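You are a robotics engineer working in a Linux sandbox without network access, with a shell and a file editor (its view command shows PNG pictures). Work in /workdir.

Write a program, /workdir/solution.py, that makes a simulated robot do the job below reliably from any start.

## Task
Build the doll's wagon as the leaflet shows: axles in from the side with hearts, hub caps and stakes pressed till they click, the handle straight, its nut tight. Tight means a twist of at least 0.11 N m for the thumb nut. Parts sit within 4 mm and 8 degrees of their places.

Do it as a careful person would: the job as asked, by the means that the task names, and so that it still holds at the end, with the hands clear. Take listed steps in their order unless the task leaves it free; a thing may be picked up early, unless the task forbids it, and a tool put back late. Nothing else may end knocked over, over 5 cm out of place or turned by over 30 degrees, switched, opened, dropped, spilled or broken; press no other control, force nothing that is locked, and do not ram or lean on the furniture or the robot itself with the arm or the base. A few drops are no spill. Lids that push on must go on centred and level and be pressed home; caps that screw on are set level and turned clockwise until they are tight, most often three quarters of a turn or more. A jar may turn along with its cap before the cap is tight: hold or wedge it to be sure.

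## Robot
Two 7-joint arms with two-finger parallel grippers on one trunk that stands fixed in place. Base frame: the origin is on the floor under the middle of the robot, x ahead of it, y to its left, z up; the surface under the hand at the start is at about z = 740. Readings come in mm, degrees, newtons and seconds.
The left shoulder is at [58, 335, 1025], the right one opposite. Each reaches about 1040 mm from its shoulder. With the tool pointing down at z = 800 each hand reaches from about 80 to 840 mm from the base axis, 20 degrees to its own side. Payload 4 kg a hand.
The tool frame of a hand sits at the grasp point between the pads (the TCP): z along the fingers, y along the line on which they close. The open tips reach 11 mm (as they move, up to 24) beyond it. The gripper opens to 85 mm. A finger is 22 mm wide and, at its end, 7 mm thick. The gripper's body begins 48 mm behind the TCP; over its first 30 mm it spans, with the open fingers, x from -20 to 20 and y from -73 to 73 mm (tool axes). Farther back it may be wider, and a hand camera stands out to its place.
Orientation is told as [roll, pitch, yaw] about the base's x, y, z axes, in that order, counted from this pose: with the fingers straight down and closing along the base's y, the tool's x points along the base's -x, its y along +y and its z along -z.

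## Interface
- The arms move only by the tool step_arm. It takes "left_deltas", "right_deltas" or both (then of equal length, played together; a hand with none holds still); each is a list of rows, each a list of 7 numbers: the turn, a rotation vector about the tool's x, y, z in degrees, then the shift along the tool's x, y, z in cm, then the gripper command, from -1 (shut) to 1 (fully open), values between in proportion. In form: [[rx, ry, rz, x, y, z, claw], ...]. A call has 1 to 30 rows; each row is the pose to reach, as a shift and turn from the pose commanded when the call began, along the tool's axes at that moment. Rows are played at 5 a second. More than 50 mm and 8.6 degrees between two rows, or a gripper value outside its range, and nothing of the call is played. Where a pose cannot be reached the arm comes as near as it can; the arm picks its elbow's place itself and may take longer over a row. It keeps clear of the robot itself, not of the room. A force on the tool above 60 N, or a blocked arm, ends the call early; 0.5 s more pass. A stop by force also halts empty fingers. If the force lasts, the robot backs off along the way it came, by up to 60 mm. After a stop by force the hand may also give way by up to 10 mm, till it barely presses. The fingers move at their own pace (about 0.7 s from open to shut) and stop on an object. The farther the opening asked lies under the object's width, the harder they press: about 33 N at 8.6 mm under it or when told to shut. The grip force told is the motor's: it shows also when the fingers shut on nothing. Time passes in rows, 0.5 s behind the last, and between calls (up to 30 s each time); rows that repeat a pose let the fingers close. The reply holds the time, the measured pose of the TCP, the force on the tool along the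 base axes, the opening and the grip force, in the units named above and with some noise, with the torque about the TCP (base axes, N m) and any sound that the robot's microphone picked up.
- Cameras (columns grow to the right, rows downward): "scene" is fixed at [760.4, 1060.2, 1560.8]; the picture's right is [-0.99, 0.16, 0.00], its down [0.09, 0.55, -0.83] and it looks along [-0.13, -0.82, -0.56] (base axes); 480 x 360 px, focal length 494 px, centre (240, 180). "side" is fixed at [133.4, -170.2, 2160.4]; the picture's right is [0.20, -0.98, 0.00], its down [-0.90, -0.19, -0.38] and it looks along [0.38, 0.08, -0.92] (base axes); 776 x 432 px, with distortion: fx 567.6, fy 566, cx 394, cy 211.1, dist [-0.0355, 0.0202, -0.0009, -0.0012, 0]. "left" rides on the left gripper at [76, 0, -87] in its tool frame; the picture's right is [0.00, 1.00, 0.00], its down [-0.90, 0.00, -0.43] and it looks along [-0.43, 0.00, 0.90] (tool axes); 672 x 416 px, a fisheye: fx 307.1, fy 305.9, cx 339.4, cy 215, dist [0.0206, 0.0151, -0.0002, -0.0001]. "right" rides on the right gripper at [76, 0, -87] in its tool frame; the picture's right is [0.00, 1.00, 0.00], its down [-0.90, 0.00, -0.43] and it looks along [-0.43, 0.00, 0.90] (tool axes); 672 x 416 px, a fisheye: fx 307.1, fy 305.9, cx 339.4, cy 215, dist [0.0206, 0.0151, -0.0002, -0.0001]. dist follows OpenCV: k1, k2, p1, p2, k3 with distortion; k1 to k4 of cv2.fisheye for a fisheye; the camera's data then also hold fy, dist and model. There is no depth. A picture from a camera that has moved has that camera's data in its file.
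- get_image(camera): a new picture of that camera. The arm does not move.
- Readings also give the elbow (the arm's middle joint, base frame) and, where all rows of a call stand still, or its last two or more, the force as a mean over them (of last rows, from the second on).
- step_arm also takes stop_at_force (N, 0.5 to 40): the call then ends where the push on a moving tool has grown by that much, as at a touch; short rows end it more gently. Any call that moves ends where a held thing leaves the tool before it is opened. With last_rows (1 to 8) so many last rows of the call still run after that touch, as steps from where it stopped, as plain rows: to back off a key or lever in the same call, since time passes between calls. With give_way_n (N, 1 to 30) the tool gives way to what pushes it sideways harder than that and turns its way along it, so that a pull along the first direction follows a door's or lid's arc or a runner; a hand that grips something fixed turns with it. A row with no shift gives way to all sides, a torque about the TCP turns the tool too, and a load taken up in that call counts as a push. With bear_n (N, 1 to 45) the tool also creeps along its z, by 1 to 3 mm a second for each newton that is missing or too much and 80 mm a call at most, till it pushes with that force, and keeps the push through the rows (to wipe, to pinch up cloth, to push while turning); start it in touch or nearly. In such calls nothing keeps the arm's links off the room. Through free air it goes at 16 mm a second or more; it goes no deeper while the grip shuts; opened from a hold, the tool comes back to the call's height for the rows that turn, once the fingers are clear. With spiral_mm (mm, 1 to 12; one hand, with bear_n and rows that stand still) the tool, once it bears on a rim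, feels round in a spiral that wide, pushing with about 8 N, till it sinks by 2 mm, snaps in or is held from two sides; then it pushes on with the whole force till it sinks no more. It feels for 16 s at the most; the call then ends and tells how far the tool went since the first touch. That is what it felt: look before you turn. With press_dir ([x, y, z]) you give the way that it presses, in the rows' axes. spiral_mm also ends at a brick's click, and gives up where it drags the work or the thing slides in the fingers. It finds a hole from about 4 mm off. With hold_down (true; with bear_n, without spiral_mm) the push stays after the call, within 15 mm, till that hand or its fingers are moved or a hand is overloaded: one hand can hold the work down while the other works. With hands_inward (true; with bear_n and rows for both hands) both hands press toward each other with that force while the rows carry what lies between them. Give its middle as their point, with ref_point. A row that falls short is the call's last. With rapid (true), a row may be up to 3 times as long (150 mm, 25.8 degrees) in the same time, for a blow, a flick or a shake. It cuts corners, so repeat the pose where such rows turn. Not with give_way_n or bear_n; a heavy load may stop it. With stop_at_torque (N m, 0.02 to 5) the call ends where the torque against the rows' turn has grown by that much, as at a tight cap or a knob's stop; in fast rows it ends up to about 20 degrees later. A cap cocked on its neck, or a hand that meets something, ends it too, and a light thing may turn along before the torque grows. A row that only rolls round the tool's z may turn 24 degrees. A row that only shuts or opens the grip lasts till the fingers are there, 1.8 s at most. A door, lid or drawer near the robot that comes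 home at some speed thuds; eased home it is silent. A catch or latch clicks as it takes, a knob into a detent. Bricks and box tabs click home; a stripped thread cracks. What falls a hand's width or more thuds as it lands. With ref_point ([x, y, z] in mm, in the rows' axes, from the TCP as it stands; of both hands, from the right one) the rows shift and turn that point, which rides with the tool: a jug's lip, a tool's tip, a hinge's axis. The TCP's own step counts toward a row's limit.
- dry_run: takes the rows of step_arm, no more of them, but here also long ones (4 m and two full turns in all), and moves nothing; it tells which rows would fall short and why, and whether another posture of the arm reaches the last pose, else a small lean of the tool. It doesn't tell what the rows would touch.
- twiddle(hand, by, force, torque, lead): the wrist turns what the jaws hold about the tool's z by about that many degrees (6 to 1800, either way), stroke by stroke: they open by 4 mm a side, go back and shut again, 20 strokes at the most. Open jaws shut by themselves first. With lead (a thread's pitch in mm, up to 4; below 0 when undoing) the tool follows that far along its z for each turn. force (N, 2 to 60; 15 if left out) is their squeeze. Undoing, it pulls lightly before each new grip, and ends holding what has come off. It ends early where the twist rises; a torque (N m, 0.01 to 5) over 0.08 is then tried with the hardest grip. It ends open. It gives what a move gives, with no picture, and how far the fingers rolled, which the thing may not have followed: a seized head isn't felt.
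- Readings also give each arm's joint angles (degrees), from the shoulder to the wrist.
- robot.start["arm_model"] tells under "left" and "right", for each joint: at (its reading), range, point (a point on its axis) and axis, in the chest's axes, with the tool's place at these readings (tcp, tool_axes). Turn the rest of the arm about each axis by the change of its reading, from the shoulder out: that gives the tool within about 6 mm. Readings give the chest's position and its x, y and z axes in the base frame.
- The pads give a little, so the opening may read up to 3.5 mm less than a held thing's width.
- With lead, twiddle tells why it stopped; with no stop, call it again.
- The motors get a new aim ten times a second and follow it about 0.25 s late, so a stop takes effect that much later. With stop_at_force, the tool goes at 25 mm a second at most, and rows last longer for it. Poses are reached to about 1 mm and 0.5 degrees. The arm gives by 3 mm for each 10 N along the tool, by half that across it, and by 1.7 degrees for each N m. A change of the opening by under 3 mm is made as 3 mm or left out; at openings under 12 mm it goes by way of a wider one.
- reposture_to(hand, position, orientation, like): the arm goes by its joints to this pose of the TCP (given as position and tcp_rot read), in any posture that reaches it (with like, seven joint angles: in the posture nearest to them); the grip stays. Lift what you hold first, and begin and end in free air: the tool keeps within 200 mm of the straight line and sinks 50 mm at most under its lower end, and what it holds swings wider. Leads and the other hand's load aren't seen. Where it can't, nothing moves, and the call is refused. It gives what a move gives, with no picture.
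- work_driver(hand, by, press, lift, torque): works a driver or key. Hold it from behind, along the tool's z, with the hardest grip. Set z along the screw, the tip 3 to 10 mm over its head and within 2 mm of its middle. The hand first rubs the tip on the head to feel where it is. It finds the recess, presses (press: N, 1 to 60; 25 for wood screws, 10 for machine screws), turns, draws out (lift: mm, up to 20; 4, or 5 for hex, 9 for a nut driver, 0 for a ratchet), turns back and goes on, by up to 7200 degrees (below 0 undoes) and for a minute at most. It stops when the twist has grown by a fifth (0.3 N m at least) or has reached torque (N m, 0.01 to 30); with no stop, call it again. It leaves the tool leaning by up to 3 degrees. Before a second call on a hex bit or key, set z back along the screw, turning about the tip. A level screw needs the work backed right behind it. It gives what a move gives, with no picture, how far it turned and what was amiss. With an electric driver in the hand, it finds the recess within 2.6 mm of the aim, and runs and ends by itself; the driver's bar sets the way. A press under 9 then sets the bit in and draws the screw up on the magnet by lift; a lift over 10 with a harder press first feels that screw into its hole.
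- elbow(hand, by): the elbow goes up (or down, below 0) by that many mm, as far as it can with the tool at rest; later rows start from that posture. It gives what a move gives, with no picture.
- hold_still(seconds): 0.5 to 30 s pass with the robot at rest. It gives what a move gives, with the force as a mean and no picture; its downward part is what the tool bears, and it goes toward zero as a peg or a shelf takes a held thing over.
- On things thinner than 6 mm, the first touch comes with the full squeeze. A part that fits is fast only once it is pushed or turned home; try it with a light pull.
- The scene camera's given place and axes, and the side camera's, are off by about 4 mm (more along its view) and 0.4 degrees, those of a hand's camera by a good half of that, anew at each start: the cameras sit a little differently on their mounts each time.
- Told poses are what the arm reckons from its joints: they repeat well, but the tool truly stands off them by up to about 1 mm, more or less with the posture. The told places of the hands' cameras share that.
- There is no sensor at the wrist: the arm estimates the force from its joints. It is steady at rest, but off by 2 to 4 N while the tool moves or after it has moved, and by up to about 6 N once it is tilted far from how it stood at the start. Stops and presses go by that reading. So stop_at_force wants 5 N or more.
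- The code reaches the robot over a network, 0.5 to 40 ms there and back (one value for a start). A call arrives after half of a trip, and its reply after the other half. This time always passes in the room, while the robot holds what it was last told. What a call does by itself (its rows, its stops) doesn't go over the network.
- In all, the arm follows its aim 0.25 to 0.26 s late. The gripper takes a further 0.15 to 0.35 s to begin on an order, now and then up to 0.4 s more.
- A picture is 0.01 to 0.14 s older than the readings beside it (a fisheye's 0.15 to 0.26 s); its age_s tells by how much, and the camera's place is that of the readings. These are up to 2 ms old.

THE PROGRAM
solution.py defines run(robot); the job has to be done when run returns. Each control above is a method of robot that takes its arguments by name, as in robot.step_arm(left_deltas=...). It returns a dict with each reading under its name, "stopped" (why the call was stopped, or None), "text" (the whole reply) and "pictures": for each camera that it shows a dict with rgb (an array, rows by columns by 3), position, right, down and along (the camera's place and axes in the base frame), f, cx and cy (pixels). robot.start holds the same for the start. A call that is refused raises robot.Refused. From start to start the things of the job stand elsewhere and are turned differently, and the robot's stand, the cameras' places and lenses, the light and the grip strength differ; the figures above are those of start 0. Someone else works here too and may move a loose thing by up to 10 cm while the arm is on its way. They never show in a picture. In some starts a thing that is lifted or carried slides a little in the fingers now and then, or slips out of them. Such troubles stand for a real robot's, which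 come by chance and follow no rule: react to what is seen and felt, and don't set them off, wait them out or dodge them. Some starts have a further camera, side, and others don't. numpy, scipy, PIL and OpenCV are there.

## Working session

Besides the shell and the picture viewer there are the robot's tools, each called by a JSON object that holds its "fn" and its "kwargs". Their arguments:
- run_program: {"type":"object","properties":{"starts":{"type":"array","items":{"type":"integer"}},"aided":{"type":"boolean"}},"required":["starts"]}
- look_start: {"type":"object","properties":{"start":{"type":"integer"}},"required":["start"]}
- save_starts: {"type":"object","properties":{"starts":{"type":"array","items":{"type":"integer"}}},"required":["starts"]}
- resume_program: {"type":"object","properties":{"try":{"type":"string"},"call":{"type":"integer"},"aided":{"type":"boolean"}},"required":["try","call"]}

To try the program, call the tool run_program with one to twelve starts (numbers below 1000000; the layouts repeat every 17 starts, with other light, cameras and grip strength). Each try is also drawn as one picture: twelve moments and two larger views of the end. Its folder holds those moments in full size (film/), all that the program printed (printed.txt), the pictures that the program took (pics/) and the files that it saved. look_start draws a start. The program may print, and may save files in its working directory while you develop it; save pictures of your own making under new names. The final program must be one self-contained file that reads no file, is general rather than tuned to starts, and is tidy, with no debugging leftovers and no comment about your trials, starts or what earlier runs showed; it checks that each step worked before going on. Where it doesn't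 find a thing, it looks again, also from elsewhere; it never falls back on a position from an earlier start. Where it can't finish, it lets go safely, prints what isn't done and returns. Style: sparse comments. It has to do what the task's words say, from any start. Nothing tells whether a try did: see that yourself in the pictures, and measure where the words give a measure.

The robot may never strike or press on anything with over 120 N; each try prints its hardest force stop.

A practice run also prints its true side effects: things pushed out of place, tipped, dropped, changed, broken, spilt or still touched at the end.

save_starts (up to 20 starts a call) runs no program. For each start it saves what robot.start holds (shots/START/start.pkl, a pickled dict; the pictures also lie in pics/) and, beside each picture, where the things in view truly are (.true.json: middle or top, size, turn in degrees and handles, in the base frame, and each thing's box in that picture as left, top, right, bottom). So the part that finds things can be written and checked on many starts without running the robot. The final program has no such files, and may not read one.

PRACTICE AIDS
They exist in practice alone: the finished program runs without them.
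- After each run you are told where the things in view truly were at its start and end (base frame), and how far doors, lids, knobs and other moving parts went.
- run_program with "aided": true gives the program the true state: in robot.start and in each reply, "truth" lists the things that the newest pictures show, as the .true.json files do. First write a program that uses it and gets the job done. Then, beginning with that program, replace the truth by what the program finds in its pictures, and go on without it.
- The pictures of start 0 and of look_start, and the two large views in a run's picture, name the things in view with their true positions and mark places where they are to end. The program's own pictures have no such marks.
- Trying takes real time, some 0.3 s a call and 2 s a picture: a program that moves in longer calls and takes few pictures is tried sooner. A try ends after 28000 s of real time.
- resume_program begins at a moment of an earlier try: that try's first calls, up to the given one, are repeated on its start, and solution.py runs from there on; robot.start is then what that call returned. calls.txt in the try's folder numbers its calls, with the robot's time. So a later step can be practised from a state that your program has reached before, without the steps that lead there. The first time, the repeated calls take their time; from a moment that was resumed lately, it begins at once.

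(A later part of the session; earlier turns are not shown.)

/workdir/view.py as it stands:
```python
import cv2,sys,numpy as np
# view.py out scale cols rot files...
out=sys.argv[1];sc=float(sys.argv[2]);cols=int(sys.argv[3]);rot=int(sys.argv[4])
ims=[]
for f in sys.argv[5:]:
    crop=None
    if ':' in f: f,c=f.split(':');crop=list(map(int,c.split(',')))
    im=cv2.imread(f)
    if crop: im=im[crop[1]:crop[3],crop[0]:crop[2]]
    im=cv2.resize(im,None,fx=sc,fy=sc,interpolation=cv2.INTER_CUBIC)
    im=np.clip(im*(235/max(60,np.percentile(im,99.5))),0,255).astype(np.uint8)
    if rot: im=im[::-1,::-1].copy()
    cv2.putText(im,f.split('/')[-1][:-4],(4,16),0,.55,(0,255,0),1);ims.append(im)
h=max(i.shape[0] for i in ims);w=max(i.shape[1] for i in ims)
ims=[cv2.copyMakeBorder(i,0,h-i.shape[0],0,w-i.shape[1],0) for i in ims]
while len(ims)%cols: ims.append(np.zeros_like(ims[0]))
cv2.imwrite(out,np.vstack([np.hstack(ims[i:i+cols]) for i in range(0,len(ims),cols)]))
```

{"fn": "run_program", "kwargs": {"starts": [0,3,8,13,5], "aided": true}}

```text
start 0: the program ran to its end; ended at 2694 s after 1267 calls; force stops 0; side effects: none; picture: runs/042_start0/film.png
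truly, at the start (base frame, mm): doll wagon body middle [614.0, -65.0, 768.0], turned 93.0 degrees; wagon axle middle [657.0, 260.0, 761.0], turned -174.0 degrees; wagon wheel middle [468.0, 244.0, 774.0], turned -74.0 degrees; wagon wheel middle [491.0, 168.0, 774.0], turned -74.0 degrees; wagon axle middle [701.0, 264.0, 761.0], turned -174.0 degrees; wagon wheel middle [522.0, 260.0, 774.0], turned -74.0 degrees; wagon wheel middle [544.0, 183.0, 774.0], turned -74.0 degrees; long side rail middle [481.0, -10.0, 745.0], turned 82.0 degrees; short end rail middle [764.0, -351.0, 745.0], turned 170.0 degrees; long side rail middle [535.0, -422.0, 745.0], turned 41.0 degrees; short end rail middle [796.0, -465.0, 745.0], turned 66.0 degrees; wagon handle middle [627.0, -285.0, 744.0], turned -21.0 degrees; hub cap middle [792.0, 281.0, 746.0], turned -40.0 degrees; hub cap middle [789.0, 204.0, 746.0], turned 96.0 degrees; corner stake middle [659.0, 120.0, 748.0], turned -23.0 degrees; corner stake middle [495.0, -133.0, 748.0], turned -82.0 degrees
truly, at the end (base frame, mm): doll wagon body middle [489.0, -116.0, 782.0], turned 78.0 degrees; wagon axle middle [496.0, -91.0, 767.0], turned 78.0 degrees; wagon wheel middle [407.0, -199.0, 768.0], turned -102.0 degrees; wagon wheel middle [557.0, -104.0, 768.0], turned -102.0 degrees; wagon axle middle [471.0, -212.0, 767.0], turned 78.0 degrees; wagon wheel middle [432.0, -77.0, 768.0], turned -102.0 degrees; wagon wheel middle [532.0, -225.0, 768.0], turned -102.0 degrees; long side rail middle [441.0, -141.0, 827.0], turned 77.0 degrees; short end rail middle [463.0, -235.0, 837.0], turned 167.0 degrees; long side rail middle [522.0, -160.0, 827.0], turned 78.0 degrees; short end rail middle [501.0, -65.0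, 837.0], turned -12.0 degrees; wagon handle middle [521.0, 29.0, 784.0], turned 79.0 degrees; hub cap middle [394.0, -196.0, 767.0], turned 78.0 degrees; hub cap middle [419.0, -74.0, 767.0], turned -102.0 degrees; corner stake middle [504.0, -245.0, 826.0], turned -89.0 degrees; corner stake middle [459.0, -57.0, 826.0], turned -133.0 degrees
front hub cap: the fingers missed the cap
rear left stake: something slipped from the right hand
front rail: the fingers missed the short rail
last check: the short rail is not at its place
halt troubles 2694

start 3: the program ran to its end; ended at 1940 s after 944 calls; force stops 0; side effects: none; picture: runs/042_start3/film.png
truly, at the start (base frame, mm): doll wagon body middle [605.0, 49.0, 768.0], turned 90.0 degrees; wagon axle middle [700.0, 371.0, 761.0], turned -175.0 degrees; wagon wheel middle [501.0, 398.0, 774.0], turned -103.0 degrees; wagon wheel middle [484.0, 320.0, 774.0], turned -103.0 degrees; wagon axle middle [744.0, 375.0, 761.0], turned -175.0 degrees; wagon wheel middle [556.0, 386.0, 774.0], turned -103.0 degrees; wagon wheel middle [538.0, 308.0, 774.0], turned -103.0 degrees; long side rail middle [540.0, -224.0, 745.0], turned 8.0 degrees; short end rail middle [651.0, -372.0, 745.0], turned -147.0 degrees; long side rail middle [554.0, -300.0, 745.0], turned 178.0 degrees; short end rail middle [706.0, -192.0, 745.0], turned 61.0 degrees; wagon handle middle [416.0, 49.0, 744.0], turned 28.0 degrees; hub cap middle [689.0, 163.0, 746.0], turned -18.0 degrees; hub cap middle [506.0, 198.0, 746.0], turned -82.0 degrees; corner stake middle [691.0, 228.0, 748.0], turned -6.0 degrees; corner stake middle [438.0, 179.0, 748.0], turned 131.0 degrees
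truly, at the end (base frame, mm): doll wagon body middle [510.0, -101.0, 782.0], turned 80.0 degrees; wagon axle middle [516.0, -75.0, 767.0], turned 80.0 degrees; wagon wheel middle [555.0, -207.0, 768.0], turned 80.0 degrees; wagon wheel middle [430.0, -185.0, 768.0], turned -100.0 degrees; wagon axle middle [494.0, -197.0, 767.0], turned 80.0 degrees; wagon wheel middle [577.0, -85.0, 768.0], turned 80.0 degrees; wagon wheel middle [452.0, -64.0, 768.0], turned -99.0 degrees; long side rail middle [463.0, -129.0, 827.0], turned 80.0 degrees; short end rail middle [488.0, -221.0, 837.0], turned 169.0 degrees; long side rail middle [544.0, -143.0, 827.0], turned -100.0 degrees; short end rail middle [519.0, -50.0, 837.0], turned 170.0 degrees; wagon handle middle [535.0, 44.0, 782.0], turned 81.0 degrees; hub cap middle [416.0, -183.0, 767.0], turned -100.0 degrees; hub cap middle [438.0, -62.0, 767.0], turned -100.0 degrees; corner stake middle [477.0, -43.0, 826.0], turned 110.0 degrees; corner stake middle [447.0, -215.0, 826.0], turned 50.0 degrees
front axle: the body is not where it was
thumb nut: the wagon is not where it was
thumb nut: the wagon is not where it was
thumb nut: the wagon is not where it was
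halt troubles 1940

start 8: the program ran to its end; ended at 992 s after 498 calls; force stops 0; side effects: none; picture: runs/042_start8/film.png
truly, at the start (base frame, mm): doll wagon body middle [619.0, -58.0, 768.0], turned 90.0 degrees; wagon axle middle [674.0, 248.0, 761.0], turned -180.0 degrees; wagon wheel middle [515.0, 249.0, 774.0], turned -69.0 degrees; wagon wheel middle [544.0, 174.0, 774.0], turned -69.0 degrees; wagon axle middle [718.0, 248.0, 761.0], turned -180.0 degrees; wagon wheel middle [567.0, 269.0, 774.0], turned -69.0 degrees; wagon wheel middle [596.0, 194.0, 774.0], turned -69.0 degrees; long side rail middle [568.0, -344.0, 745.0], turned -4.0 degrees; short end rail middle [808.0, -457.0, 745.0], turned 53.0 degrees; long side rail middle [560.0, -390.0, 745.0], turned 1.0 degrees; short end rail middle [567.0, -463.0, 745.0], turned -24.0 degrees; wagon handle middle [397.0, -133.0, 744.0], turned 21.0 degrees; hub cap middle [755.0, 349.0, 746.0], turned 111.0 degrees; hub cap middle [724.0, 100.0, 746.0], turned -13.0 degrees; corner stake middle [483.0, 94.0, 748.0], turned 139.0 degrees; corner stake middle [698.0, -221.0, 748.0], turned 151.0 degrees
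truly, at the end (base frame, mm): doll wagon body middle [455.0, -131.0, 768.0], turned 180.0 degrees; wagon axle middle [428.0, -133.0, 784.0], turned 4.0 degrees; wagon wheel middle [552.0, -194.0, 782.0], turned -1.0 degrees; wagon wheel middle [429.0, -196.0, 782.0], turned 0.0 degrees; wagon axle middle [552.0, -132.0, 784.0], turned 3.0 degrees; wagon wheel middle [579.0, 272.0, 774.0], turned -63.0 degrees; wagon wheel middle [621.0, 203.0, 774.0], turned -63.0 degrees; long side rail middle [568.0, -344.0, 745.0], turned -4.0 degrees; short end rail middle [808.0, -457.0, 745.0], turned 53.0 degrees; long side rail middle [560.0, -390.0, 745.0], turned 1.0 degrees; short end rail middle [567.0, -463.0, 745.0], turned -24.0 degrees; wagon handle middle [290.0, -48.0, 744.0], turned -150.0 degrees; hub cap middle [755.0, 349.0, 746.0], turned 111.0 degrees; hub cap middle [724.0, 100.0, 746.0], turned -13.0 degrees; corner stake middle [483.0, 94.0, 748.0], turned 139.0 degrees; corner stake middle [698.0, -221.0, 748.0], turned 151.0 degrees
rear axle: the wheel is not on the axle
rear axle: the wheel is nowhere to be seen
rear axle: the wheel is nowhere to be seen
second front wheel: the wheel is not where it was
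halt troubles 992

start 13: the program ran to its end; ended at 1735 s after 873 calls; force stops 0; side effects: wg side is still touched; picture: runs/042_start13/film.png
truly, at the start (base frame, mm): doll wagon body middle [605.0, -65.0, 768.0], turned 94.0 degrees; wagon axle middle [690.0, 294.0, 761.0], turned 172.0 degrees; wagon wheel middle [420.0, 200.0, 774.0], turned -57.0 degrees; wagon wheel middle [464.0, 133.0, 774.0], turned -57.0 degrees; wagon axle middle [734.0, 288.0, 761.0], turned 172.0 degrees; wagon wheel middle [467.0, 230.0, 774.0], turned -57.0 degrees; wagon wheel middle [511.0, 163.0, 774.0], turned -57.0 degrees; long side rail middle [446.0, -196.0, 745.0], turned 96.0 degrees; short end rail middle [712.0, -293.0, 745.0], turned -115.0 degrees; long side rail middle [458.0, -421.0, 745.0], turned 135.0 degrees; short end rail middle [852.0, -316.0, 745.0], turned -169.0 degrees; wagon handle middle [555.0, -269.0, 744.0], turned -16.0 degrees; hub cap middle [698.0, -85.0, 746.0], turned 112.0 degrees; hub cap middle [742.0, 53.0, 746.0], turned -69.0 degrees; corner stake middle [668.0, -313.0, 748.0], turned 145.0 degrees; corner stake middle [488.0, -54.0, 748.0], turned -93.0 degrees
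truly, at the end (base frame, mm): doll wagon body middle [507.0, -125.0, 782.0], turned 80.0 degrees; wagon axle middle [511.0, -100.0, 767.0], turned 81.0 degrees; wagon wheel middle [426.0, -211.0, 768.0], turned -99.0 degrees; wagon wheel middle [551.0, -232.0, 768.0], turned 81.0 degrees; wagon axle middle [490.0, -222.0, 767.0], turned 81.0 degrees; wagon wheel middle [448.0, -89.0, 768.0], turned -99.0 degrees; wagon wheel middle [573.0, -109.0, 768.0], turned 80.0 degrees; long side rail middle [542.0, -168.0, 827.0], turned 80.0 degrees; short end rail middle [712.0, -293.0, 745.0], turned -115.0 degrees; long side rail middle [459.0, -153.0, 875.0], turned 80.0 degrees; short end rail middle [852.0, -316.0, 745.0], turned -169.0 degrees; wagon handle middle [331.0, 12.0, 744.0], turned 0.0 degrees; hub cap middle [412.0, -209.0, 767.0], turned 81.0 degrees; hub cap middle [433.0, -87.0, 767.0], turned 81.0 degrees; corner stake middle [557.0, -82.0, 826.0], turned 35.0 degrees; corner stake middle [527.0, -254.0, 826.0], turned 65.0 degrees
front right stake: stopped on the way: stopped in row 20 (right hand): the arm was blocked (upper arm on something outside); the commanded pose is now the measured one
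left rail: the wagon is not where it was
left rail: the wagon is not where it was
left rail: the wagon is not where it was
halt troubles 1735

start 5: the program ran to its end; ended at 2014 s after 982 calls; force stops 0; side effects: none; picture: runs/042_start5/film.png
truly, at the start (base frame, mm): doll wagon body middle [605.0, -51.0, 768.0], turned 90.0 degrees; wagon axle middle [749.0, 267.0, 761.0], turned -178.0 degrees; wagon wheel middle [487.0, 293.0, 774.0], turned -84.0 degrees; wagon wheel middle [495.0, 214.0, 774.0], turned -84.0 degrees; wagon axle middle [793.0, 268.0, 761.0], turned -178.0 degrees; wagon wheel middle [543.0, 299.0, 774.0], turned -84.0 degrees; wagon wheel middle [550.0, 219.0, 774.0], turned -84.0 degrees; long side rail middle [602.0, -350.0, 745.0], turned -3.0 degrees; short end rail middle [467.0, -173.0, 745.0], turned -138.0 degrees; long side rail middle [608.0, -462.0, 745.0], turned -148.0 degrees; short end rail middle [809.0, -360.0, 745.0], turned 2.0 degrees; wagon handle middle [657.0, -232.0, 744.0], turned -4.0 degrees; hub cap middle [342.0, 69.0, 746.0], turned 155.0 degrees; hub cap middle [612.0, 120.0, 746.0], turned -139.0 degrees; corner stake middle [491.0, 85.0, 748.0], turned -146.0 degrees; corner stake middle [506.0, -283.0, 748.0], turned 35.0 degrees
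truly, at the end (base frame, mm): doll wagon body middle [508.0, -75.0, 782.0], turned 81.0 degrees; wagon axle middle [514.0, -50.0, 767.0], turned 81.0 degrees; wagon wheel middle [429.0, -162.0, 768.0], turned -99.0 degrees; wagon wheel middle [554.0, -183.0, 768.0], turned 81.0 degrees; wagon axle middle [493.0, -172.0, 767.0], turned -99.0 degrees; wagon wheel middle [450.0, -39.0, 768.0], turned -100.0 degrees; wagon wheel middle [575.0, -60.0, 768.0], turned 80.0 degrees; long side rail middle [461.0, -104.0, 827.0], turned -99.0 degrees; short end rail middle [489.0, -196.0, 837.0], turned 171.0 degrees; long side rail middle [543.0, -118.0, 827.0], turned -99.0 degrees; short end rail middle [517.0, -25.0, 837.0], turned 170.0 degrees; wagon handle middle [532.0, 70.0, 782.0], turned 80.0 degrees; hub cap middle [415.0, -160.0, 767.0], turned -99.0 degrees; hub cap middle [436.0, -37.0, 767.0], turned -99.0 degrees; corner stake middle [447.0, -190.0, 826.0], turned 51.0 degrees; corner stake middle [558.0, -32.0, 826.0], turned -54.0 degrees
thumb nut: the wagon is not where it was
thumb nut: the wagon is not where it was
thumb nut: the wagon is not where it was
thumb nut: the wagon is not where it was
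halt troubles 2014
```

```bash
cd /workdir; ./lg 042_start0 'STEP|in_hand|FAIL|TROUBLE|FORCE|left the|snap|END' 175 | sed -e 's/ target / t/' -e 's/stopped in row/row/' -e "s/{'stop_at_force': /{/"
```

```text
[59 118s] STEP front axle
[140 287s] fit#19 in_hand axle 1 q=0.92 origin [-0.2 0.2 0.1] [-0. -0. 0.1] t[0. 0.1 0. ] was true-[ 0 -1 0] now true-[0 0 0] tilt98
[155 318s] fit#21 in_hand axle 2 q=0.87 origin [-0.3 -0. 0.6] [ 0. -0.2 -0.1] t[-0.1 -0.1 0. ] was true-[0 0 0] now true-[0 0 1] tilt90
[190 390s] STEP rear axle
[210 427s] fit#29 in_hand axle 1 q=0.81 origin [-0. 0.2 -0.1] [-0. 0.1 0.1] t[-0. 0.1 -0. ] was true-[ 0 0 -1] now true-[0 0 0] tilt98
[224 458s] fit#31 in_hand axle 2 q=0.78 origin [-0.2 0.1 0.6] [ 0. -0.2 -0. ] t[-0.1 0.1 0. ] was true-[ 0 -1 0] now true-[ 0 -1 0] tilt90
[259 532s] fit#34 sits axle on body q=0.27 FAIL moved [ 0.1 -0. 0.1] [ 0.2 -0. -0.5] true-[ 0 1 -1] tilt90
[265 541s] STEP second front wheel
[324 660s] fit#44 in_hand wheel 1 q=0.97 origin [-0.3 0.1 0.4] [-0. -0.4 0. ] t[0. 0.1 0. ] was true-[0 0 0] now true-[0 1 1] tilt90
[338 689s] STEP second rear wheel
[358 730s] fit#49 in_hand wheel 1 q=0.97 origin [-0.3 0.2 0.4] [ 0.1 -0.6 0.1] t[-0. 0.1 -0. ] was true-[0 0 0] now true-[0 0 1] tilt90
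[372 758s] STEP front hub cap
[390 796s] TROUBLE the fingers missed the cap ['slip_on:1643', 'fetch:1300', 'g:2031', 'take:1189', 'reach:1183']
[399 816s] STEP front hub cap
[420 854s] fit#59 in_hand cap 2 q=0.82 origin [-2.4 0.1 -1.8] [0. 3.1 0. ] t[-0. 0.2 -0. ] was true-[ 0 -1 3] now true-[ 0 -1 0] tilt90
[441 893s] step_ l 4 [428.6 -53.2 800.4] w 0.0 F [-1.8 19.9 6.4] {'heard': 'snap'} 
[443 898s] STEP rear hub cap
[468 949s] fit#64 in_hand cap 2 q=0.84 origin [-0.7 -0. -0.6] [ 0. -0. 0.] t[ 0.1 0.1 -0. ] was true-[ 0 -1 1] now true-[ 0 -1 0] tilt90
[475 964s] step_ l 15 [553.4 -51.6 793.1] w 16.8 F [-1.8 3.4 -0.9] {5}  row 15 (left hand): FORCE
[490 991s] step_ l 5 [554.5 -54.9 800.9] w 0.0 F [-1.8 18.8 5.1] {'heard': 'snap'} 
[492 996s] STEP turning the wagon over
[545 1116s] STEP rear left stake
[559 1140s] step_ r 20 [577.4 74.8 924.4] w 0.0 F [ 1.3 1.2 -0.4] {'heard': 'thud', 'row 5 (right hand)': 'the held thing left the tool; the commanded pose is now t
[559 1140s] TROUBLE something slipped from the right hand ['g:2031', 'present:1487', 'both_views:1460', 'travel:812', 'play:721']
[569 1163s] STEP rear left stake
[596 1218s] fit#77 in_hand stake 2 q=0.70 origin [0. 0.1 0.7] [-0. -0.1 0. ] t[-0. -0.2 0. ] was true-[ 64 -117 -117] now true-[ 65 -118 -117] tilt98
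[604 1234s] STEP rear right stake
[631 1288s] fit#82 in_hand stake 2 q=0.78 origin [-0.5 0.2 -0.4] [-0.2 0.1 0.1] t[ 0.1 0. -0. ] was true-[ 0 -1 1] now true-[ 0 -1 0] tilt1
[638 1300s] STEP front left stake
[660 1344s] fit#87 in_hand stake 1 q=0.97 origin [0.2 0.3 0.1] [-0.1 -0. 0.1] t[-0.3 -0.2 -0. ] was true-[0 0 0] now true-[0 0 0] tilt1
[666 1353s] STEP front right stake
[709 1434s] fit#94 in_hand stake 2 q=0.78 origin [-0.1 -0.1 -0.2] [ 0. -0. -0.] t[ 0.1 -0. -0. ] was true-[-82 15 -38] now true-[-82 15 -38] tilt0
[716 1446s] STEP pressing the left stakes
[721 1458s] fit#98 sits stake on body q=0.00 FAIL moved [0. 0. 0.] [ 0. 0. -0.] true-[ 82 -16 0] tilt0
[740 1495s] step_ l 5 [459.4 -60.7 872.8] w 0.0 F [-0.5 1.3 14.7] {'heard': 'snap'} 
[742 1498s] step_ r 5 [ 426.4 -229.8 873. ] w 0.0 F [-1.6 -1.4 16.1] {'heard': 'snap'} 
[745 1503s] STEP pressing the right stakes
[752 1519s] fit#102 sits stake on body q=0.00 FAIL moved [0. 0. 0.] [0. 0. 0.] true-[0 0 0] tilt0
[772 1558s] step_ l 5 [542.8 -77.8 872.6] w 0.0 F [-0.7 1.5 15.2] {'heard': 'snap'} 
[775 1563s] step_ r 5 [ 509.2 -246.3 872.9] w 0.0 F [-1.9 -0.8 15.6] {'heard': 'snap'} 
[778 1568s] STEP right rail
[801 1616s] fit#107 in_hand long rail 1 q=0.87 origin [-0.1 0.3 -0.2] [0. 0.5 0.2] t[ 0.1 -0. -0. ] was true-[ 0 -1 0] yaw0.1 now true-[ 0 -1 0] yaw0.3 tilt0
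[807 1628s] STEP left rail
[826 1661s] fit#112 in_hand long rail 1 q=0.80 origin [ 0.2 0. -0.5] [ 0. 0.6 -0. ] t[-0. -0.2 -0. ] was true-[0 0 1] yaw0.1 now true-[0 0 0] yaw0.1 tilt0
[832 1672s] STEP rear rail
[848 1697s] fit#117 in_hand short rail 1 q=0.82 origin [-0. 0.1 0.2] [-0.1 -0.2 -0. ] t[-0.1 0.1 0. ] was true-[0 0 0] yaw0.0 now true-[0 0 1] yaw-0.0 tilt0
[854 1707s] STEP front rail
[868 1737s] TROUBLE the fingers missed the short rail ['fetch:1303', 'move_aside:1269', 'g:2031', 'take:1189', 'reach:1183']
[877 1757s] STEP front rail
[894 1788s] fit#125 in_hand short rail 1 q=0.75 origin [-0.1 0.1 0.1] [-0. -0.2 0.1] t[-0.1 0. -0. ] was true-[ 0 0 -1] yaw-0.3 now true-[0 0 0] yaw-0.2 tilt0
[900 1798s] STEP handle
[939 1874s] fit#132 in_hand handle 1 q=0.56 origin [-0.6 0.3 -0.5] [-0. 0.3 0.2] t[ 0.1 -0. -0. ] was true-[-1 -1 1] yaw0.1 now true-[-1 -1 0] yaw0.3 tilt0
[949 1896s] STEP thumb nut
[953 1902s] fit#133 see_body body on - q=0.66 FAIL moved [ 0.6 -0.4 0. ] [0. 0. 0.6] true-[0 0 0] yaw0.2 tilt0
[953 1902s] fit#135 see_handle handle on body q=0.45 FAIL moved [0. 0.1 0.2] [-0.3 1.3 8.9] true-[ 0 -4 2] yaw-1.5 tilt11
[953 1902s] fit#136 see_handle handle on body q=0.43 FAIL moved [ 0.3 -0.1 0.9] [0.2 8.8 7.7] true-[-9 -1 2] yaw10.5 tilt11
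[953 1902s] fit#137 see_handle handle on body q=0.41 FAIL moved [ 0. -0.1 -0.1] [ 0.2 -0.9 9.1] true-[ 9 -5 2] yaw-13.5 tilt11
[953 1902s] fit#138 see_handle handle on body q=0.43 FAIL moved [0.1 0. 0.2] [0.2 1.6 8.6] true-[ 0 -4 -2] yaw-1.5 tilt11
[953 1902s] fit#139 see_handle handle on body q=0.14 FAIL moved [0. 0.2 0.3] [-0.5 0.1 -0.8] true-[-9 -1 -2] yaw10.5 tilt11
[953 1902s] fit#140 see_handle handle on body q=0.39 FAIL moved [ 0.1 -0.1 0.2] [0.2 1. 8.8] true-[ 9 -4 -2] yaw-13.5 tilt11
[953 1902s] fit#141 sits handle on body q=0.30 FAIL moved [ 0.2 -1.4 -0.1] [-0.1 -0.1 1.6] true-[ 0 -4 -2] yaw-1.5 tilt11
[992 1976s] fit#147 in_hand nut 2 q=0.63 origin [-0.1 0.3 0. ] [-0. -0.1 0. ] t[ 0.1 0.3 -0. ] was now 
[1068 2339s] STEP last check
[1078 2362s] fit#153 sits wheel on body q=0.37 FAIL moved [ 0.7 -1.8 -0.2] [ 1. -0. 0.1] true-[2 0 1] tilt90
[1087 2377s] fit#156 sits long rail on body q=0.00 FAIL moved [0. 0. 0.] [0. 0. 0.] true-[-2 0 0] yaw0.1 tilt0
[1094 2390s] fit#157 sits long rail on body q=0.00 FAIL moved [0. 0. 0.] [0. 0. 0.] true-[-2 0 0] yaw0.1 tilt0
[1100 2399s] fit#159 recognise long rail FAIL moved [0. 0. 0.] at [ 523.7 -160. 826.7] true-[-2 0 0] yaw0.1 tilt0
[1160 2501s] fit#161 recognise long rail FAIL moved [0. 0. 0.] at [ 523.7 -160. 826.7] true-[-2 0 0] yaw0.1 tilt0
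[1168 2521s] fit#162 recognise long rail FAIL moved [0. 0. 0.] at [ 523.7 -160. 826.7] true-[-2 0 0] yaw0.1 tilt0
[1168 2521s] TROUBLE the long rail is nowhere to be seen ['build:1889', 'inspect:1851', 'confirm:1523', 'g:2031', 'locate:983']
[1168 2521s] fit#163 sits long rail on body q=0.00 FAIL moved [0. 0. 0.] [0. 0. 0.] true-[ 16 -27 41] yaw-0.8 tilt0
[1174 2532s] fit#164 sits long rail on body q=0.00 FAIL moved [0. 0. 0.] [0. 0. 0.] true-[ 16 -27 41] yaw-0.8 tilt0
[1180 2542s] fit#165 recognise body FAIL moved [0. 0. 0.] at [492.4 -92.1 777.3] true-[ -3 -24 5] yaw0.2 tilt0
[1180 2542s] fit#166 recognise long rail FAIL moved [0. 0. 0.] at [ 425.3 -114.4 785.9] true-[ 16 -27 41] yaw-0.8 tilt0
[1240 2643s] fit#167 recognise long rail FAIL moved [0. 0. 0.] at [ 425.3 -114.4 785.9] true-[ 16 -27 41] yaw-0.8 tilt0
[1247 2656s] fit#168 recognise body FAIL moved [0. 0. 0.] at [492.4 -92.1 777.3] true-[ -3 -24 5] yaw0.2 tilt0
[1253 2670s] fit#170 recognise long rail FAIL propped moved [0. 0. 0.] at [ 439. -143.9 822.1] true-[2 3 5] yaw-3.4 tilt0
[1253 2670s] TROUBLE the long rail is nowhere to be seen ['build:1889', 'inspect:1851', 'confirm:1523', 'g:2031', 'locate:983']
[1253 2670s] fit#171 sits short rail on body q=0.04 FAIL moved [-1.4 -0.5 0.6] [-0.8 -0.1 -1.8] true-[ 30 -30 17] yaw-1.0 tilt0
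[1259 2681s] fit#172 sits short rail on body q=0.13 FAIL moved [-1.6 2.5 1.3] [-3.9 -0.4 -1.5] true-[ 30 -30 17] yaw-1.0 tilt0
[1267 2694s] TROUBLE the short rail is not at its place ['run:2010', 'full:2065', 'build:1889', 'inspect:1851', 'confirm:1529']
```

```bash
cd /workdir && ./lg 042_start0 '^\[(37[2-9]|38[0-9]|390|85[4-9]|86[0-8]) ' 150 | grep -v 'F \[.*\] *$' ; ./lg 042_start0 '^\[(38[7-9]|390|86[5-8]) ' 150;  python3 view.py v/a.png 0.65 2 0 runs/042_start0/fits/135_0.jpg runs/042_start0/fits/147_1.jpg runs/042_start0/fits/052_0.jpg runs/042_start0/fits/119_0.jpg
```

```text
[372 758s] MARK 372 real 522 cpu 67
[372 758s] STEP front hub cap
[379 773s] fit#51 see_body body on - q=0.94 ok moved [-0.2 -0.5 0. ] [-0. -0. -0.1] true-[ 0 -1 0] yaw-0.1 tilt180
[379 773s] > take left cap [791.7 280.3 746.4] slant 35 at [ -5. 0. -27.7] open 32 pen 0.2
[385 787s] fit#52 reach cap on - q=0.93 ok moved [-0.2 0.8 -0. ] [0. 0. 0.9] true-[0 0 0] tilt0
[388 793s] step_ l 7 [789.8 276.3 768.1] w 31.6 F [0.8 0.2 0.4] {'stop_at_force': 12} 
[390 796s] TROUBLE the fingers missed the cap ['slip_on:1643', 'fetch:1300', 'g:2031', 'take:1189', 'reach:1183']
[390 796s] > tidy_up
[854 1707s] fit#118 sits short rail on body q=0.99 ok moved [-0.2 0.2 -1.7] [ 1. -1.1 -0.1] true-[1 0 2] yaw-0.0 tilt0
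[854 1707s] MARK 854 real 1119 cpu 92
[854 1707s] STEP front rail
[857 1712s] fit#119 see_body body on - q=0.95 ok moved [ 1. -0.6 -0. ] [-0. -0. 0.3] true-[-1 0 0] yaw-0.4 tilt0
[857 1712s] > take right short rail [ 796.5 -464.8 745. ] slant 165 at [-0.6 0.7 28. ] open 73 pen 1.9
[863 1727s] fit#120 reach short rail on - q=0.97 ok moved [-0. 0. -0.] [-0. -0. -0.2] true-[0 0 0] yaw-0.2 tilt0
[866 1732s] step_ r 7 [ 795.6 -464.9 767.8] w 72.8 F [-0.6 -0.9 0.6] {'stop_at_force': 12} 
[868 1737s] TROUBLE the fingers missed the short rail ['fetch:1303', 'move_aside:1269', 'g:2031', 'take:1189', 'reach:1183']
[868 1737s] > tidy_up
[387 791s] step_ l 5 [779.9 259.4 796.3] w 31.6 F [0.6 0.6 0.6] 
[388 793s] step_ l 7 [789.8 276.3 768.1] w 31.6 F [0.8 0.2 0.4] {'stop_at_force': 12} 
[389 794s] step_ l 3 [789.8 276.3 768.1] w 0.0 F [0.8 0.1 0.5] 
[390 796s] step_ l 3 [789.8 276.3 768.1] w 32.0 F [0.7 0.1 0.5] 
[390 796s] TROUBLE the fingers missed the cap ['slip_on:1643', 'fetch:1300', 'g:2031', 'take:1189', 'reach:1183']
[390 796s] > tidy_up
[865 1730s] step_ r 5 [ 786.6 -467.7 801.5] w 72.8 F [-0.1 -0.5 0.1] 
[866 1732s] step_ r 7 [ 795.6 -464.9 767.8] w 72.8 F [-0.6 -0.9 0.6] {'stop_at_force': 12} 
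[867 1734s] step_ r 3 [ 797.8 -464.8 775.7] w 0.0 F [-1.8 0.3 6.5] 
[868 1737s] step_ r 3 [ 797.4 -465.3 775.3] w 73.6 F [ 0.5 -0.6 0.1] 
[868 1737s] TROUBLE the fingers missed the short rail ['fetch:1303', 'move_aside:1269', 'g:2031', 'take:1189', 'reach:1183']
[868 1737s] > tidy_up
```

View /workdir/v/a.png

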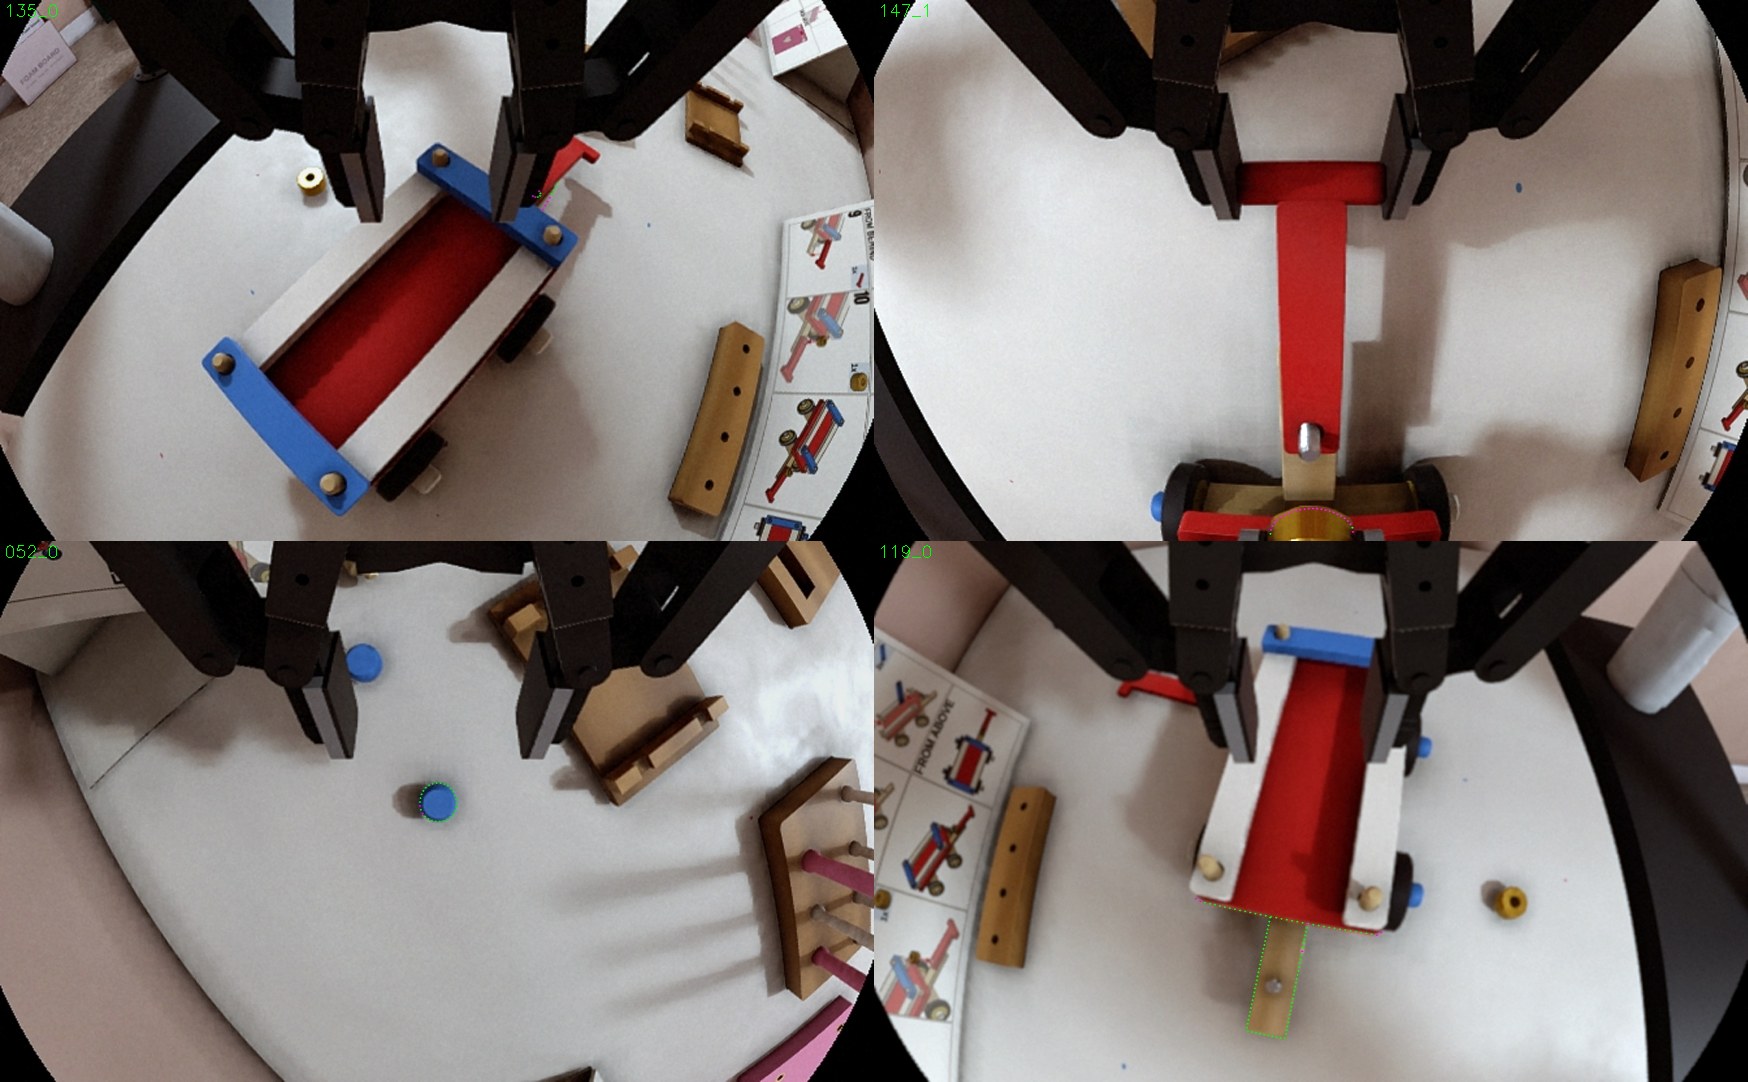

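```bash
cd /workdir && ./lg 042_start0 '^\[(39[0-9]|40[0-9]|41[0-9]|420|5[56][0-9]) ' 150 | grep -v 'F \[.*\] *$' | head -20; for s in 3 13 5; do echo == $s; ./lg 042_start$s 'in_hand|FAIL|TROUBLE|FORCE|left the|blocked' 165 | sed -e 's/ target / t/' -e 's/stopped in row/row/' -e "s/{'stop_at_force': /{/" | grep -v 'see_handle' | sed -e 's/in_hand //' -e 's/origin //' -e 's/ now.*//' | head -32; done
```

```text
[390 796s] TROUBLE the fingers missed the cap ['slip_on:1643', 'fetch:1300', 'g:2031', 'take:1189', 'reach:1183']
[390 796s] > tidy_up
[391 798s] > locate cap [791.6 281.1 746.4]
[399 816s] fit#53 recognise cradle ok moved [-1. 1.1 0. ] at [677.5 267.3 751.5] 
[399 816s] fit#54 recognise cap ok moved [ 0. 0.8 -0. ] at [789.1 204.5 746.4] true-[0 0 0] tilt0
[399 816s] fit#55 recognise cap ok moved [ 30.8 -43.2 0. ] at [822.4 237.9 746.4] true-[0 0 0] tilt0
[399 816s] MARK 399 real 549 cpu 70
[399 816s] STEP front hub cap
[402 821s] fit#56 see_body body on - q=0.96 ok moved [-0. 0.2 0. ] [-0. -0. -0.] true-[ 0 -1 0] yaw-0.0 tilt180
[402 821s] > take left cap [789.1 204.5 746.4] slant 35 at [ -5. 0. -27.7] open 32 pen 0.2
[406 828s] fit#57 reach cap on - q=0.97 ok moved [-0.4 0. -0. ] [-0. -0. -0.1] true-[0 0 0] tilt0
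[409 833s] step_ l 7 [787.7 209. 768.2] w 32.0 F [-0.1 2.5 -0.8] {'stop_at_force': 12} 
[411 836s] > present left cap [788.7 204.6 805.5]
[420 854s] fit#58 still_there body on - q=0.86 ok moved [-0.1 0.2 -0. ] [-0. -0. 0.3] true-[ 0 -1 0] yaw-0.3 tilt180
[420 854s] fit#59 in_hand cap 2 q=0.82 origin [-2.4 0.1 -1.8] [0. 3.1 0. ] target [-0. 0.2 -0. ] was true-[ 0 -1 3] now true-[ 0 -1 0] tilt90
[420 854s] > push_home right 
[552 1127s] fit#71 reach stake on - q=0.93 ok moved [0.3 0. 0. ] [0. 0. 1.4] true-[ 0 -1 1] tilt98
[555 1133s] step_ r 7 [660.6 98.5 765. ] w 23.6 F [-0.3 -0.2 0.2] {'stop_at_force': 12} 
[557 1136s] > present right stake [658.8 120.1 807.7]
[559 1140s] step_ r 20 [577.4 74.8 924.4] w 0.0 F [ 1.3 1.2 -0.4] {'heard': 'thud', 'stopped in row 5 (right hand)': 'the held thing left the tool; th
== 3
[65 142s] fit#10 reach body on - q=0.03 FAIL moved [-5.9 -0.4 0. ] [ 0. 0. -3.9] true-[-28 75 0] yaw-0.9 tilt180
[65 142s] TROUBLE the body is not where it was ['fit_axle:1582', 'stage:1443', 'g:2031', 'take:1189', 'reach:1172']
[126 271s] fit#19 axle 2 q=0.88 [-0.4 0.2 0.3] [-0. 0.1 0.1] t[-0. -0. -0.] was true-[0 1 0]
[145 319s] fit#21 axle 2 q=0.88 [-0.1 -0.2 0. ] [ 0. -0.1 -0.1] t[ 0. -0.1 0. ] was true-[1 0 0]
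[205 440s] fit#29 axle 2 q=0.81 [-0.4 -0. 0.8] [-0. -0.1 0.1] t[ 0. 0.1 -0. ] was true-[0 0 0]
[225 490s] fit#31 axle 2 q=0.79 [-0.2 0. 0.3] [ 0. -0.1 -0. ] t[0.1 0.1 0. ] was true-[0 1 0]
[235 508s] step_ l 28 [429.1 12.7 800. ] w 5.6 F [ 1.9 -0.1 1.4] {5}  row 9 (left hand): FORCE
[238 513s] step_ l 28 [429.9 10.6 797.9] w 5.6 F [-0.7 0.6 1.8] {5}  row 10 (left hand): FORCE
[307 660s] fit#42 wheel 1 q=1.00 [-0.3 0.1 0.6] [-0. -0.4 0.2] t[0.2 0.1 0. ] was true-[0 0 0]
[340 727s] fit#47 wheel 1 q=0.97 [-0.5 0.2 0.6] [ 0. -0.5 0.2] t[0.1 0.1 0. ] was true-[1 1 1]
[382 812s] fit#52 cap 2 q=0.80 [-0. 0.2 -0.8] [-0. -0. -0.] t[ 0.1 -0. -0. ] was true-[0 1 1]
[390 829s] step_ l 15 [428.5 -30.8 792.6] w 17.7 F [2.8 1.9 0.7] {5}  row 14 (left hand): FORCE
[434 917s] fit#57 cap 2 q=0.89 [-0.4 0.1 -1. ] [ 0. -0. 0.] t[ 0.2 -0.1 -0. ] was true-[1 0 1]
[475 1000s] step_ r 6 [ 375.9 -408.5 767.7] w 21.9 F [-0.1 -0.5 2.1] {8}  row 6 (right hand): FORCE
[558 1174s] fit#68 stake 2 q=0.77 [ 0.5 0.4 -0.6] [-0.1 0. 0.1] t[-0.1 -0.1 0. ] was true-[1 0 1]
[610 1275s] fit#75 stake 2 q=0.85 [ 0.5 0.5 -0.6] [-0.2 0.1 0.2] t[ 0. -0.1 -0. ] was true-[-81 14 -38]
[662 1379s] fit#82 stake 2 q=0.86 [-0.2 0.2 -0.4] [-0.1 0.1 0.1] t[ 0.1 -0. 0. ] was true-[1 0 1]
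[714 1479s] fit#89 stake 2 q=0.86 [-0. 0.7 -0.4] [-0.2 -0.1 0.2] t[-0.1 0.7 -0. ] was true-[-81 15 -38]
[750 1557s] fit#96 sits stake on body q=0.00 FAIL moved [0. 0. 0.] [0. 0. 0.] true-[-82 15 -1] tilt0
[801 1655s] fit#101 long rail 1 q=0.66 [-0.3 -0. -0.5] [-0. 0.3 -0.2] t[-0.1 0.3 -0. ] was true-[1 0 0] yaw0.1
[824 1693s] fit#106 long rail 1 q=0.77 [-0. -0.1 -0.7] [-0. 0.4 -0.1] t[ 0. 0.1 -0. ] was true-[0 1 0] yaw-0.1
[847 1730s] fit#111 short rail 1 q=0.83 [-0.2 0.1 0.2] [-0.1 0.3 -0.2] t[0. 0.4 0. ] was true-[0 1 0] yaw179.8
[871 1774s] fit#116 short rail 1 q=0.85 [-0.1 0. 0.1] [-0. 0. -0.4] t[-0.1 0.2 -0. ] was true-[0 0 0] yaw0.9
[896 1819s] fit#121 handle 1 q=0.95 [0.2 0.1 0.4] [ 0. -0.3 0.1] t[-0. 0.2 -0. ] was true-[1 0 0] yaw-0.0
[904 1837s] step_ l 12 [527.4 6.3 829.7] w 21.9 F [0.8 1.7 1.1] {5}  row 9 (left hand): FORCE
[915 1861s] fit#122 see_body body on - q=0.00 FAIL moved [0. 0. 0.] [0. 0. 0.] true-[1 0 0] yaw-0.2 tilt0
[915 1861s] fit#123 recognise body FAIL moved [0. 0. 0.] at [ 508.7 -101.5 781.8] true-[1 0 0] yaw-0.2 tilt0
[930 1903s] fit#125 see_body body on - q=0.00 FAIL moved [0. 0. 0.] [ 0. -0. 0.] true-[ 1 -1 0] yaw0.8 tilt0
[930 1903s] fit#126 recognise body FAIL moved [0. 0. 0.] at [509.3 -99.7 781.8] true-[ 1 -1 0] yaw0.8 tilt0
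[944 1940s] fit#128 see_body body on - q=0.00 FAIL moved [0. 0. 0.] [0. 0. 0.] true-[ 1 -1 0] yaw0.8 tilt0
[944 1940s] fit#129 recognise body FAIL moved [0. 0. 0.] at [509.4 -99.9 781.8] true-[ 1 -1 0] yaw0.8 tilt0
== 13
[143 291s] fit#19 axle 2 q=0.85 [0.2 0.1 0.3] [ 0. -0. -0.] t[ 0.1 -0. -0. ] was true-[0 0 0]
[157 321s] fit#21 axle 2 q=0.83 [0.1 0.3 0.5] [-0. -0.2 0. ] t[0.1 0.1 0. ] was true-[-1 -1 0]
[214 434s] fit#28 <genexpr> wheel on - q=0.27 FAIL moved [-1.7 -1.2 -0. ] [-0.2 -0.1 5.5] true-[-8 -3 0] tilt90
[214 434s] fit#30 axle 2 q=0.79 [-0. 0.2 0.6] [-0. -0.2 0. ] t[ 0.1 -0.1 -0. ] was true-[ 0 -1 -1]
[228 464s] fit#32 axle 2 q=0.72 [0. 0.4 0.7] [-0. -0.2 0.1] t[0. 0.1 0. ] was true-[ 0 -1 0]
[305 623s] fit#42 wheel 1 q=0.99 [-0.5 0.1 0.1] [-0. -0.2 0.2] t[ 0.3 0.3 -0. ] was true-[-1 0 0]
[339 696s] fit#47 wheel 1 q=1.00 [-0.6 0.2 1.1] [-0.1 -0.1 0.4] t[0.4 0.1 0. ] was true-[-1 -1 0]
[377 774s] fit#52 cap 2 q=0.91 [-1.2 0.3 -0.4] [ 0. -0.1 0. ] t[-0.2 0.3 -0. ] was true-[ 1 -2 1]
[385 791s] step_ l 15 [427.9 -46.9 792.8] w 16.8 F [-2.2 0.7 -2.2] {5}  row 14 (left hand): FORCE
[429 882s] fit#57 cap 2 q=0.84 [-1.2 0.1 -1. ] [ 0. -0. 0.] t[ 0.1 0.2 -0. ] was true-[ 0 -1 2]
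[437 900s] step_ l 15 [552.6 -49.8 791.8] w 17.6 F [-1.1 -0.5 0. ] {5}  row 15 (left hand): FORCE
[546 1122s] fit#68 stake 1 q=0.92 [0.3 0.2 0.3] [-0.1 0. 0.1] t[0. 0.1 0. ] was true-[-152 170 -116]
[577 1181s] fit#73 stake 2 q=0.84 [-0.8 0.1 0.9] [-0.2 0.1 0.2] t[ 0.3 0.4 -0. ] was true-[-1 -3 0]
[628 1279s] fit#80 stake 2 q=0.99 [ 0.2 -0.6 -0.6] [ 0.2 0. -0.2] t[-0.2 0. -0. ] was true-[ 53 -187 -38]
[662 1344s] step_ r 20 [ 647.6 -260. 814.1] w 55.2 F [ 0.6 1.6 -2.3] {'the right upper arm leant on something, up to 64 N': '', 'hardest press of base, trunk or arm 
[662 1344s] TROUBLE stopped on the way: row 20 (right hand): the arm was blocked (upper arm on something outside); the commanded pose is
[683 1385s] fit#88 stake 1 q=0.97 [ 0. -0.3 -0. ] [ 0.1 -0. -0.1] t[ 0.5 1.2 -0. ] was true-[0 0 0]
[692 1398s] fit#92 sits stake on body q=0.00 FAIL moved [0. 0. 0.] [0. 0. 0.] true-[ 84 -14 0] tilt0
[724 1463s] fit#96 sits stake on body q=0.00 FAIL moved [0. 0. 0.] [0. 0. 0.] true-[1 0 0] tilt0
[773 1561s] fit#101 long rail 1 q=0.94 [ 0. 0. -0.4] [0. 0.7 0.1] t[0. 0.1 0. ] was true-[0 0 0] yaw-0.2
[800 1608s] fit#105 still_there body on - q=0.27 FAIL moved [0. 0. 0.] [0. 0. 0.] true-[0 0 0] yaw-0.0 tilt0
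[800 1608s] TROUBLE the wagon is not where it was ['build:1889', 'fit_rail:1756', 'g:2031', 'present:1488', 'still_there:1483']
[838 1674s] fit#110 still_there body on - q=0.27 FAIL moved [-0. -0. 0.] [-0. 0. 0.] true-[1 0 0] yaw-0.1 tilt0
[838 1674s] TROUBLE the wagon is not where it was ['build:1889', 'fit_rail:1756', 'g:2031', 'present:1488', 'still_there:1483']
[873 1735s] fit#115 still_there body on - q=0.33 FAIL moved [-0. -0. 0.] [ 0. -0. -0.] true-[0 0 0] yaw-0.1 tilt0
[873 1735s] TROUBLE the wagon is not where it was ['build:1889', 'fit_rail:1756', 'g:2031', 'present:1488', 'still_there:1483']
== 5
[140 286s] fit#19 axle 1 q=0.90 [ 0. 0.2 -0. ] [-0. -0. 0.1] t[ 0. -0.1 -0. ] was true-[-1 0 0]
[155 319s] fit#21 axle 2 q=0.90 [-0.4 -0.1 0.8] [ 0. -0.3 -0.1] t[-0. -0.2 0. ] was true-[-1 0 0]
[210 429s] fit#29 axle 1 q=0.70 [ 0.3 0.5 -0.1] [-0.1 0.2 0.2] t[ 0.1 -0.1 -0. ] was true-[0 0 0]
[226 462s] fit#31 axle 2 q=0.82 [-1. 0.1 1.4] [ 0. -0.7 -0.1] t[ 0.1 -0.1 0. ] was true-[-1 0 0]
[264 544s] fit#34 sits axle on body q=0.33 FAIL moved [ 0. -0. 0.1] [ 0.2 0. -0.2] true-[ 0 0 -1] tilt90
[313 642s] fit#42 wheel 1 q=1.00 [-0.3 0. 1.2] [-0. -0.1 -0. ] t[ 0.2 -0.2 0. ] was true-[0 1 0]
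[348 716s] fit#47 wheel 1 q=1.00 [-0.3 0. 1.1] [ 0. -0.3 0. ] t[ 0.1 -0.2 0. ] was true-[-1 1 0]
[389 800s] fit#52 cap 2 q=0.87 [-0. 0. -0.7] [0.1 0. 0. ] t[ 0.2 -0.3 -0. ] was true-[-1 0 0]
[436 895s] fit#57 cap 2 q=0.84 [ 0.3 -0.1 -0.6] [ 0. -0. 0.] t[ 0.2 -0.3 0. ] was true-[-1 0 1]
[580 1192s] fit#70 stake 2 q=0.79 [ 0.4 0.1 -0.3] [-0. -0.1 0. ] t[ 0. -0.2 0. ] was true-[0 0 0]
[616 1266s] fit#75 stake 2 q=0.83 [ 0.2 0.2 -0.4] [-0.1 0. 0.1] t[ 0.1 -0.3 0. ] was true-[-83 14 -38]
[651 1333s] fit#80 stake 2 q=0.80 [ 0.4 0.1 -0.4] [-0.1 0. 0.1] t[ 0. -0.2 0. ] was true-[ -29 -172 -38]
[705 1439s] fit#87 stake 2 q=0.94 [ 0.3 0.3 -0.5] [-0.2 -0.2 0.2] t[ 0.3 0.3 -0. ] was true-[ 0 -1 0]
[717 1462s] fit#91 sits stake on body q=0.00 FAIL moved [0. 0. 0.] [0. 0. 0.] true-[0 0 0] tilt0
[749 1528s] fit#95 sits stake on body q=0.00 FAIL moved [0. 0. 0.] [0. 0. 0.] true-[-83 14 -1] tilt0
[798 1627s] fit#100 long rail 1 q=0.90 [-0.1 0.2 -0.5] [0. 0.8 0.1] t[ 0.2 0.1 -0. ] was true-[0 0 0] yaw179.7
[825 1678s] fit#105 long rail 1 q=0.92 [ 0.1 0.3 -1.4] [0. 1.5 0.1] t[0.2 0.4 0. ] was true-[ 0 -1 0] yaw179.6
[827 1685s] step_ r 25 [ 461.9 -105. 848.6] w 22.1 F [-1. 1.2 2.1] {5}  row 25 (right hand): FORCE
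[851 1726s] fit#110 short rail 1 q=0.82 [0.1 0.2 0.3] [-0. 0.1 -0. ] t[0.3 0.2 0. ] was true-[0 0 0] yaw179.7
[875 1770s] fit#115 short rail 1 q=0.89 [ 0.3 0. -0.1] [-0. -0.5 0.2] t[0. 0.2 0. ] was true-[0 0 0] yaw-0.2
[923 1863s] fit#122 handle 1 q=0.96 [0.3 0.1 0.8] [-0. -0.4 -0. ] t[ 0.2 0.1 -0. ] was true-[-1 0 0] yaw-0.3
[929 1876s] step_ l 12 [527.1 31.1 830.1] w 22.1 F [ 1.1 -0.4 1.6] {5}  row 9 (left hand): FORCE
[940 1902s] fit#123 see_body body on - q=0.00 FAIL moved [0. 0. 0.] [ 0. -0. 0.] true-[-1 1 0] yaw0.8 tilt0
[940 1902s] fit#124 recognise body FAIL moved [0. 0. 0.] at [508.7 -76. 781.8] true-[-1 1 0] yaw0.8 tilt0
[955 1944s] fit#126 see_body body on - q=0.00 FAIL moved [0. 0. 0.] [ 0. -0. -0.] true-[ 0 -1 0] yaw0.3 tilt0
[955 1944s] fit#127 recognise body FAIL moved [0. 0. 0.] at [508. -74.4 781.8] true-[ 0 -1 0] yaw0.3 tilt0
[969 1980s] fit#129 see_body body on - q=0.00 FAIL moved [0. 0. 0.] [ 0. 0. -0.] true-[0 0 0] yaw0.4 tilt0
[969 1980s] fit#130 recognise body FAIL moved [0. 0. 0.] at [508. -74.9 781.8] true-[0 0 0] yaw0.4 tilt0
[982 2014s] fit#132 see_body body on - q=0.00 FAIL moved [0. 0. 0.] [ 0. 0. -0.] true-[ 0 -2 0] yaw0.8 tilt0
[982 2014s] fit#133 recognise body FAIL moved [0. 0. 0.] at [507.9 -73.4 781.8] true-[ 0 -2 0] yaw0.8 tilt0
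```

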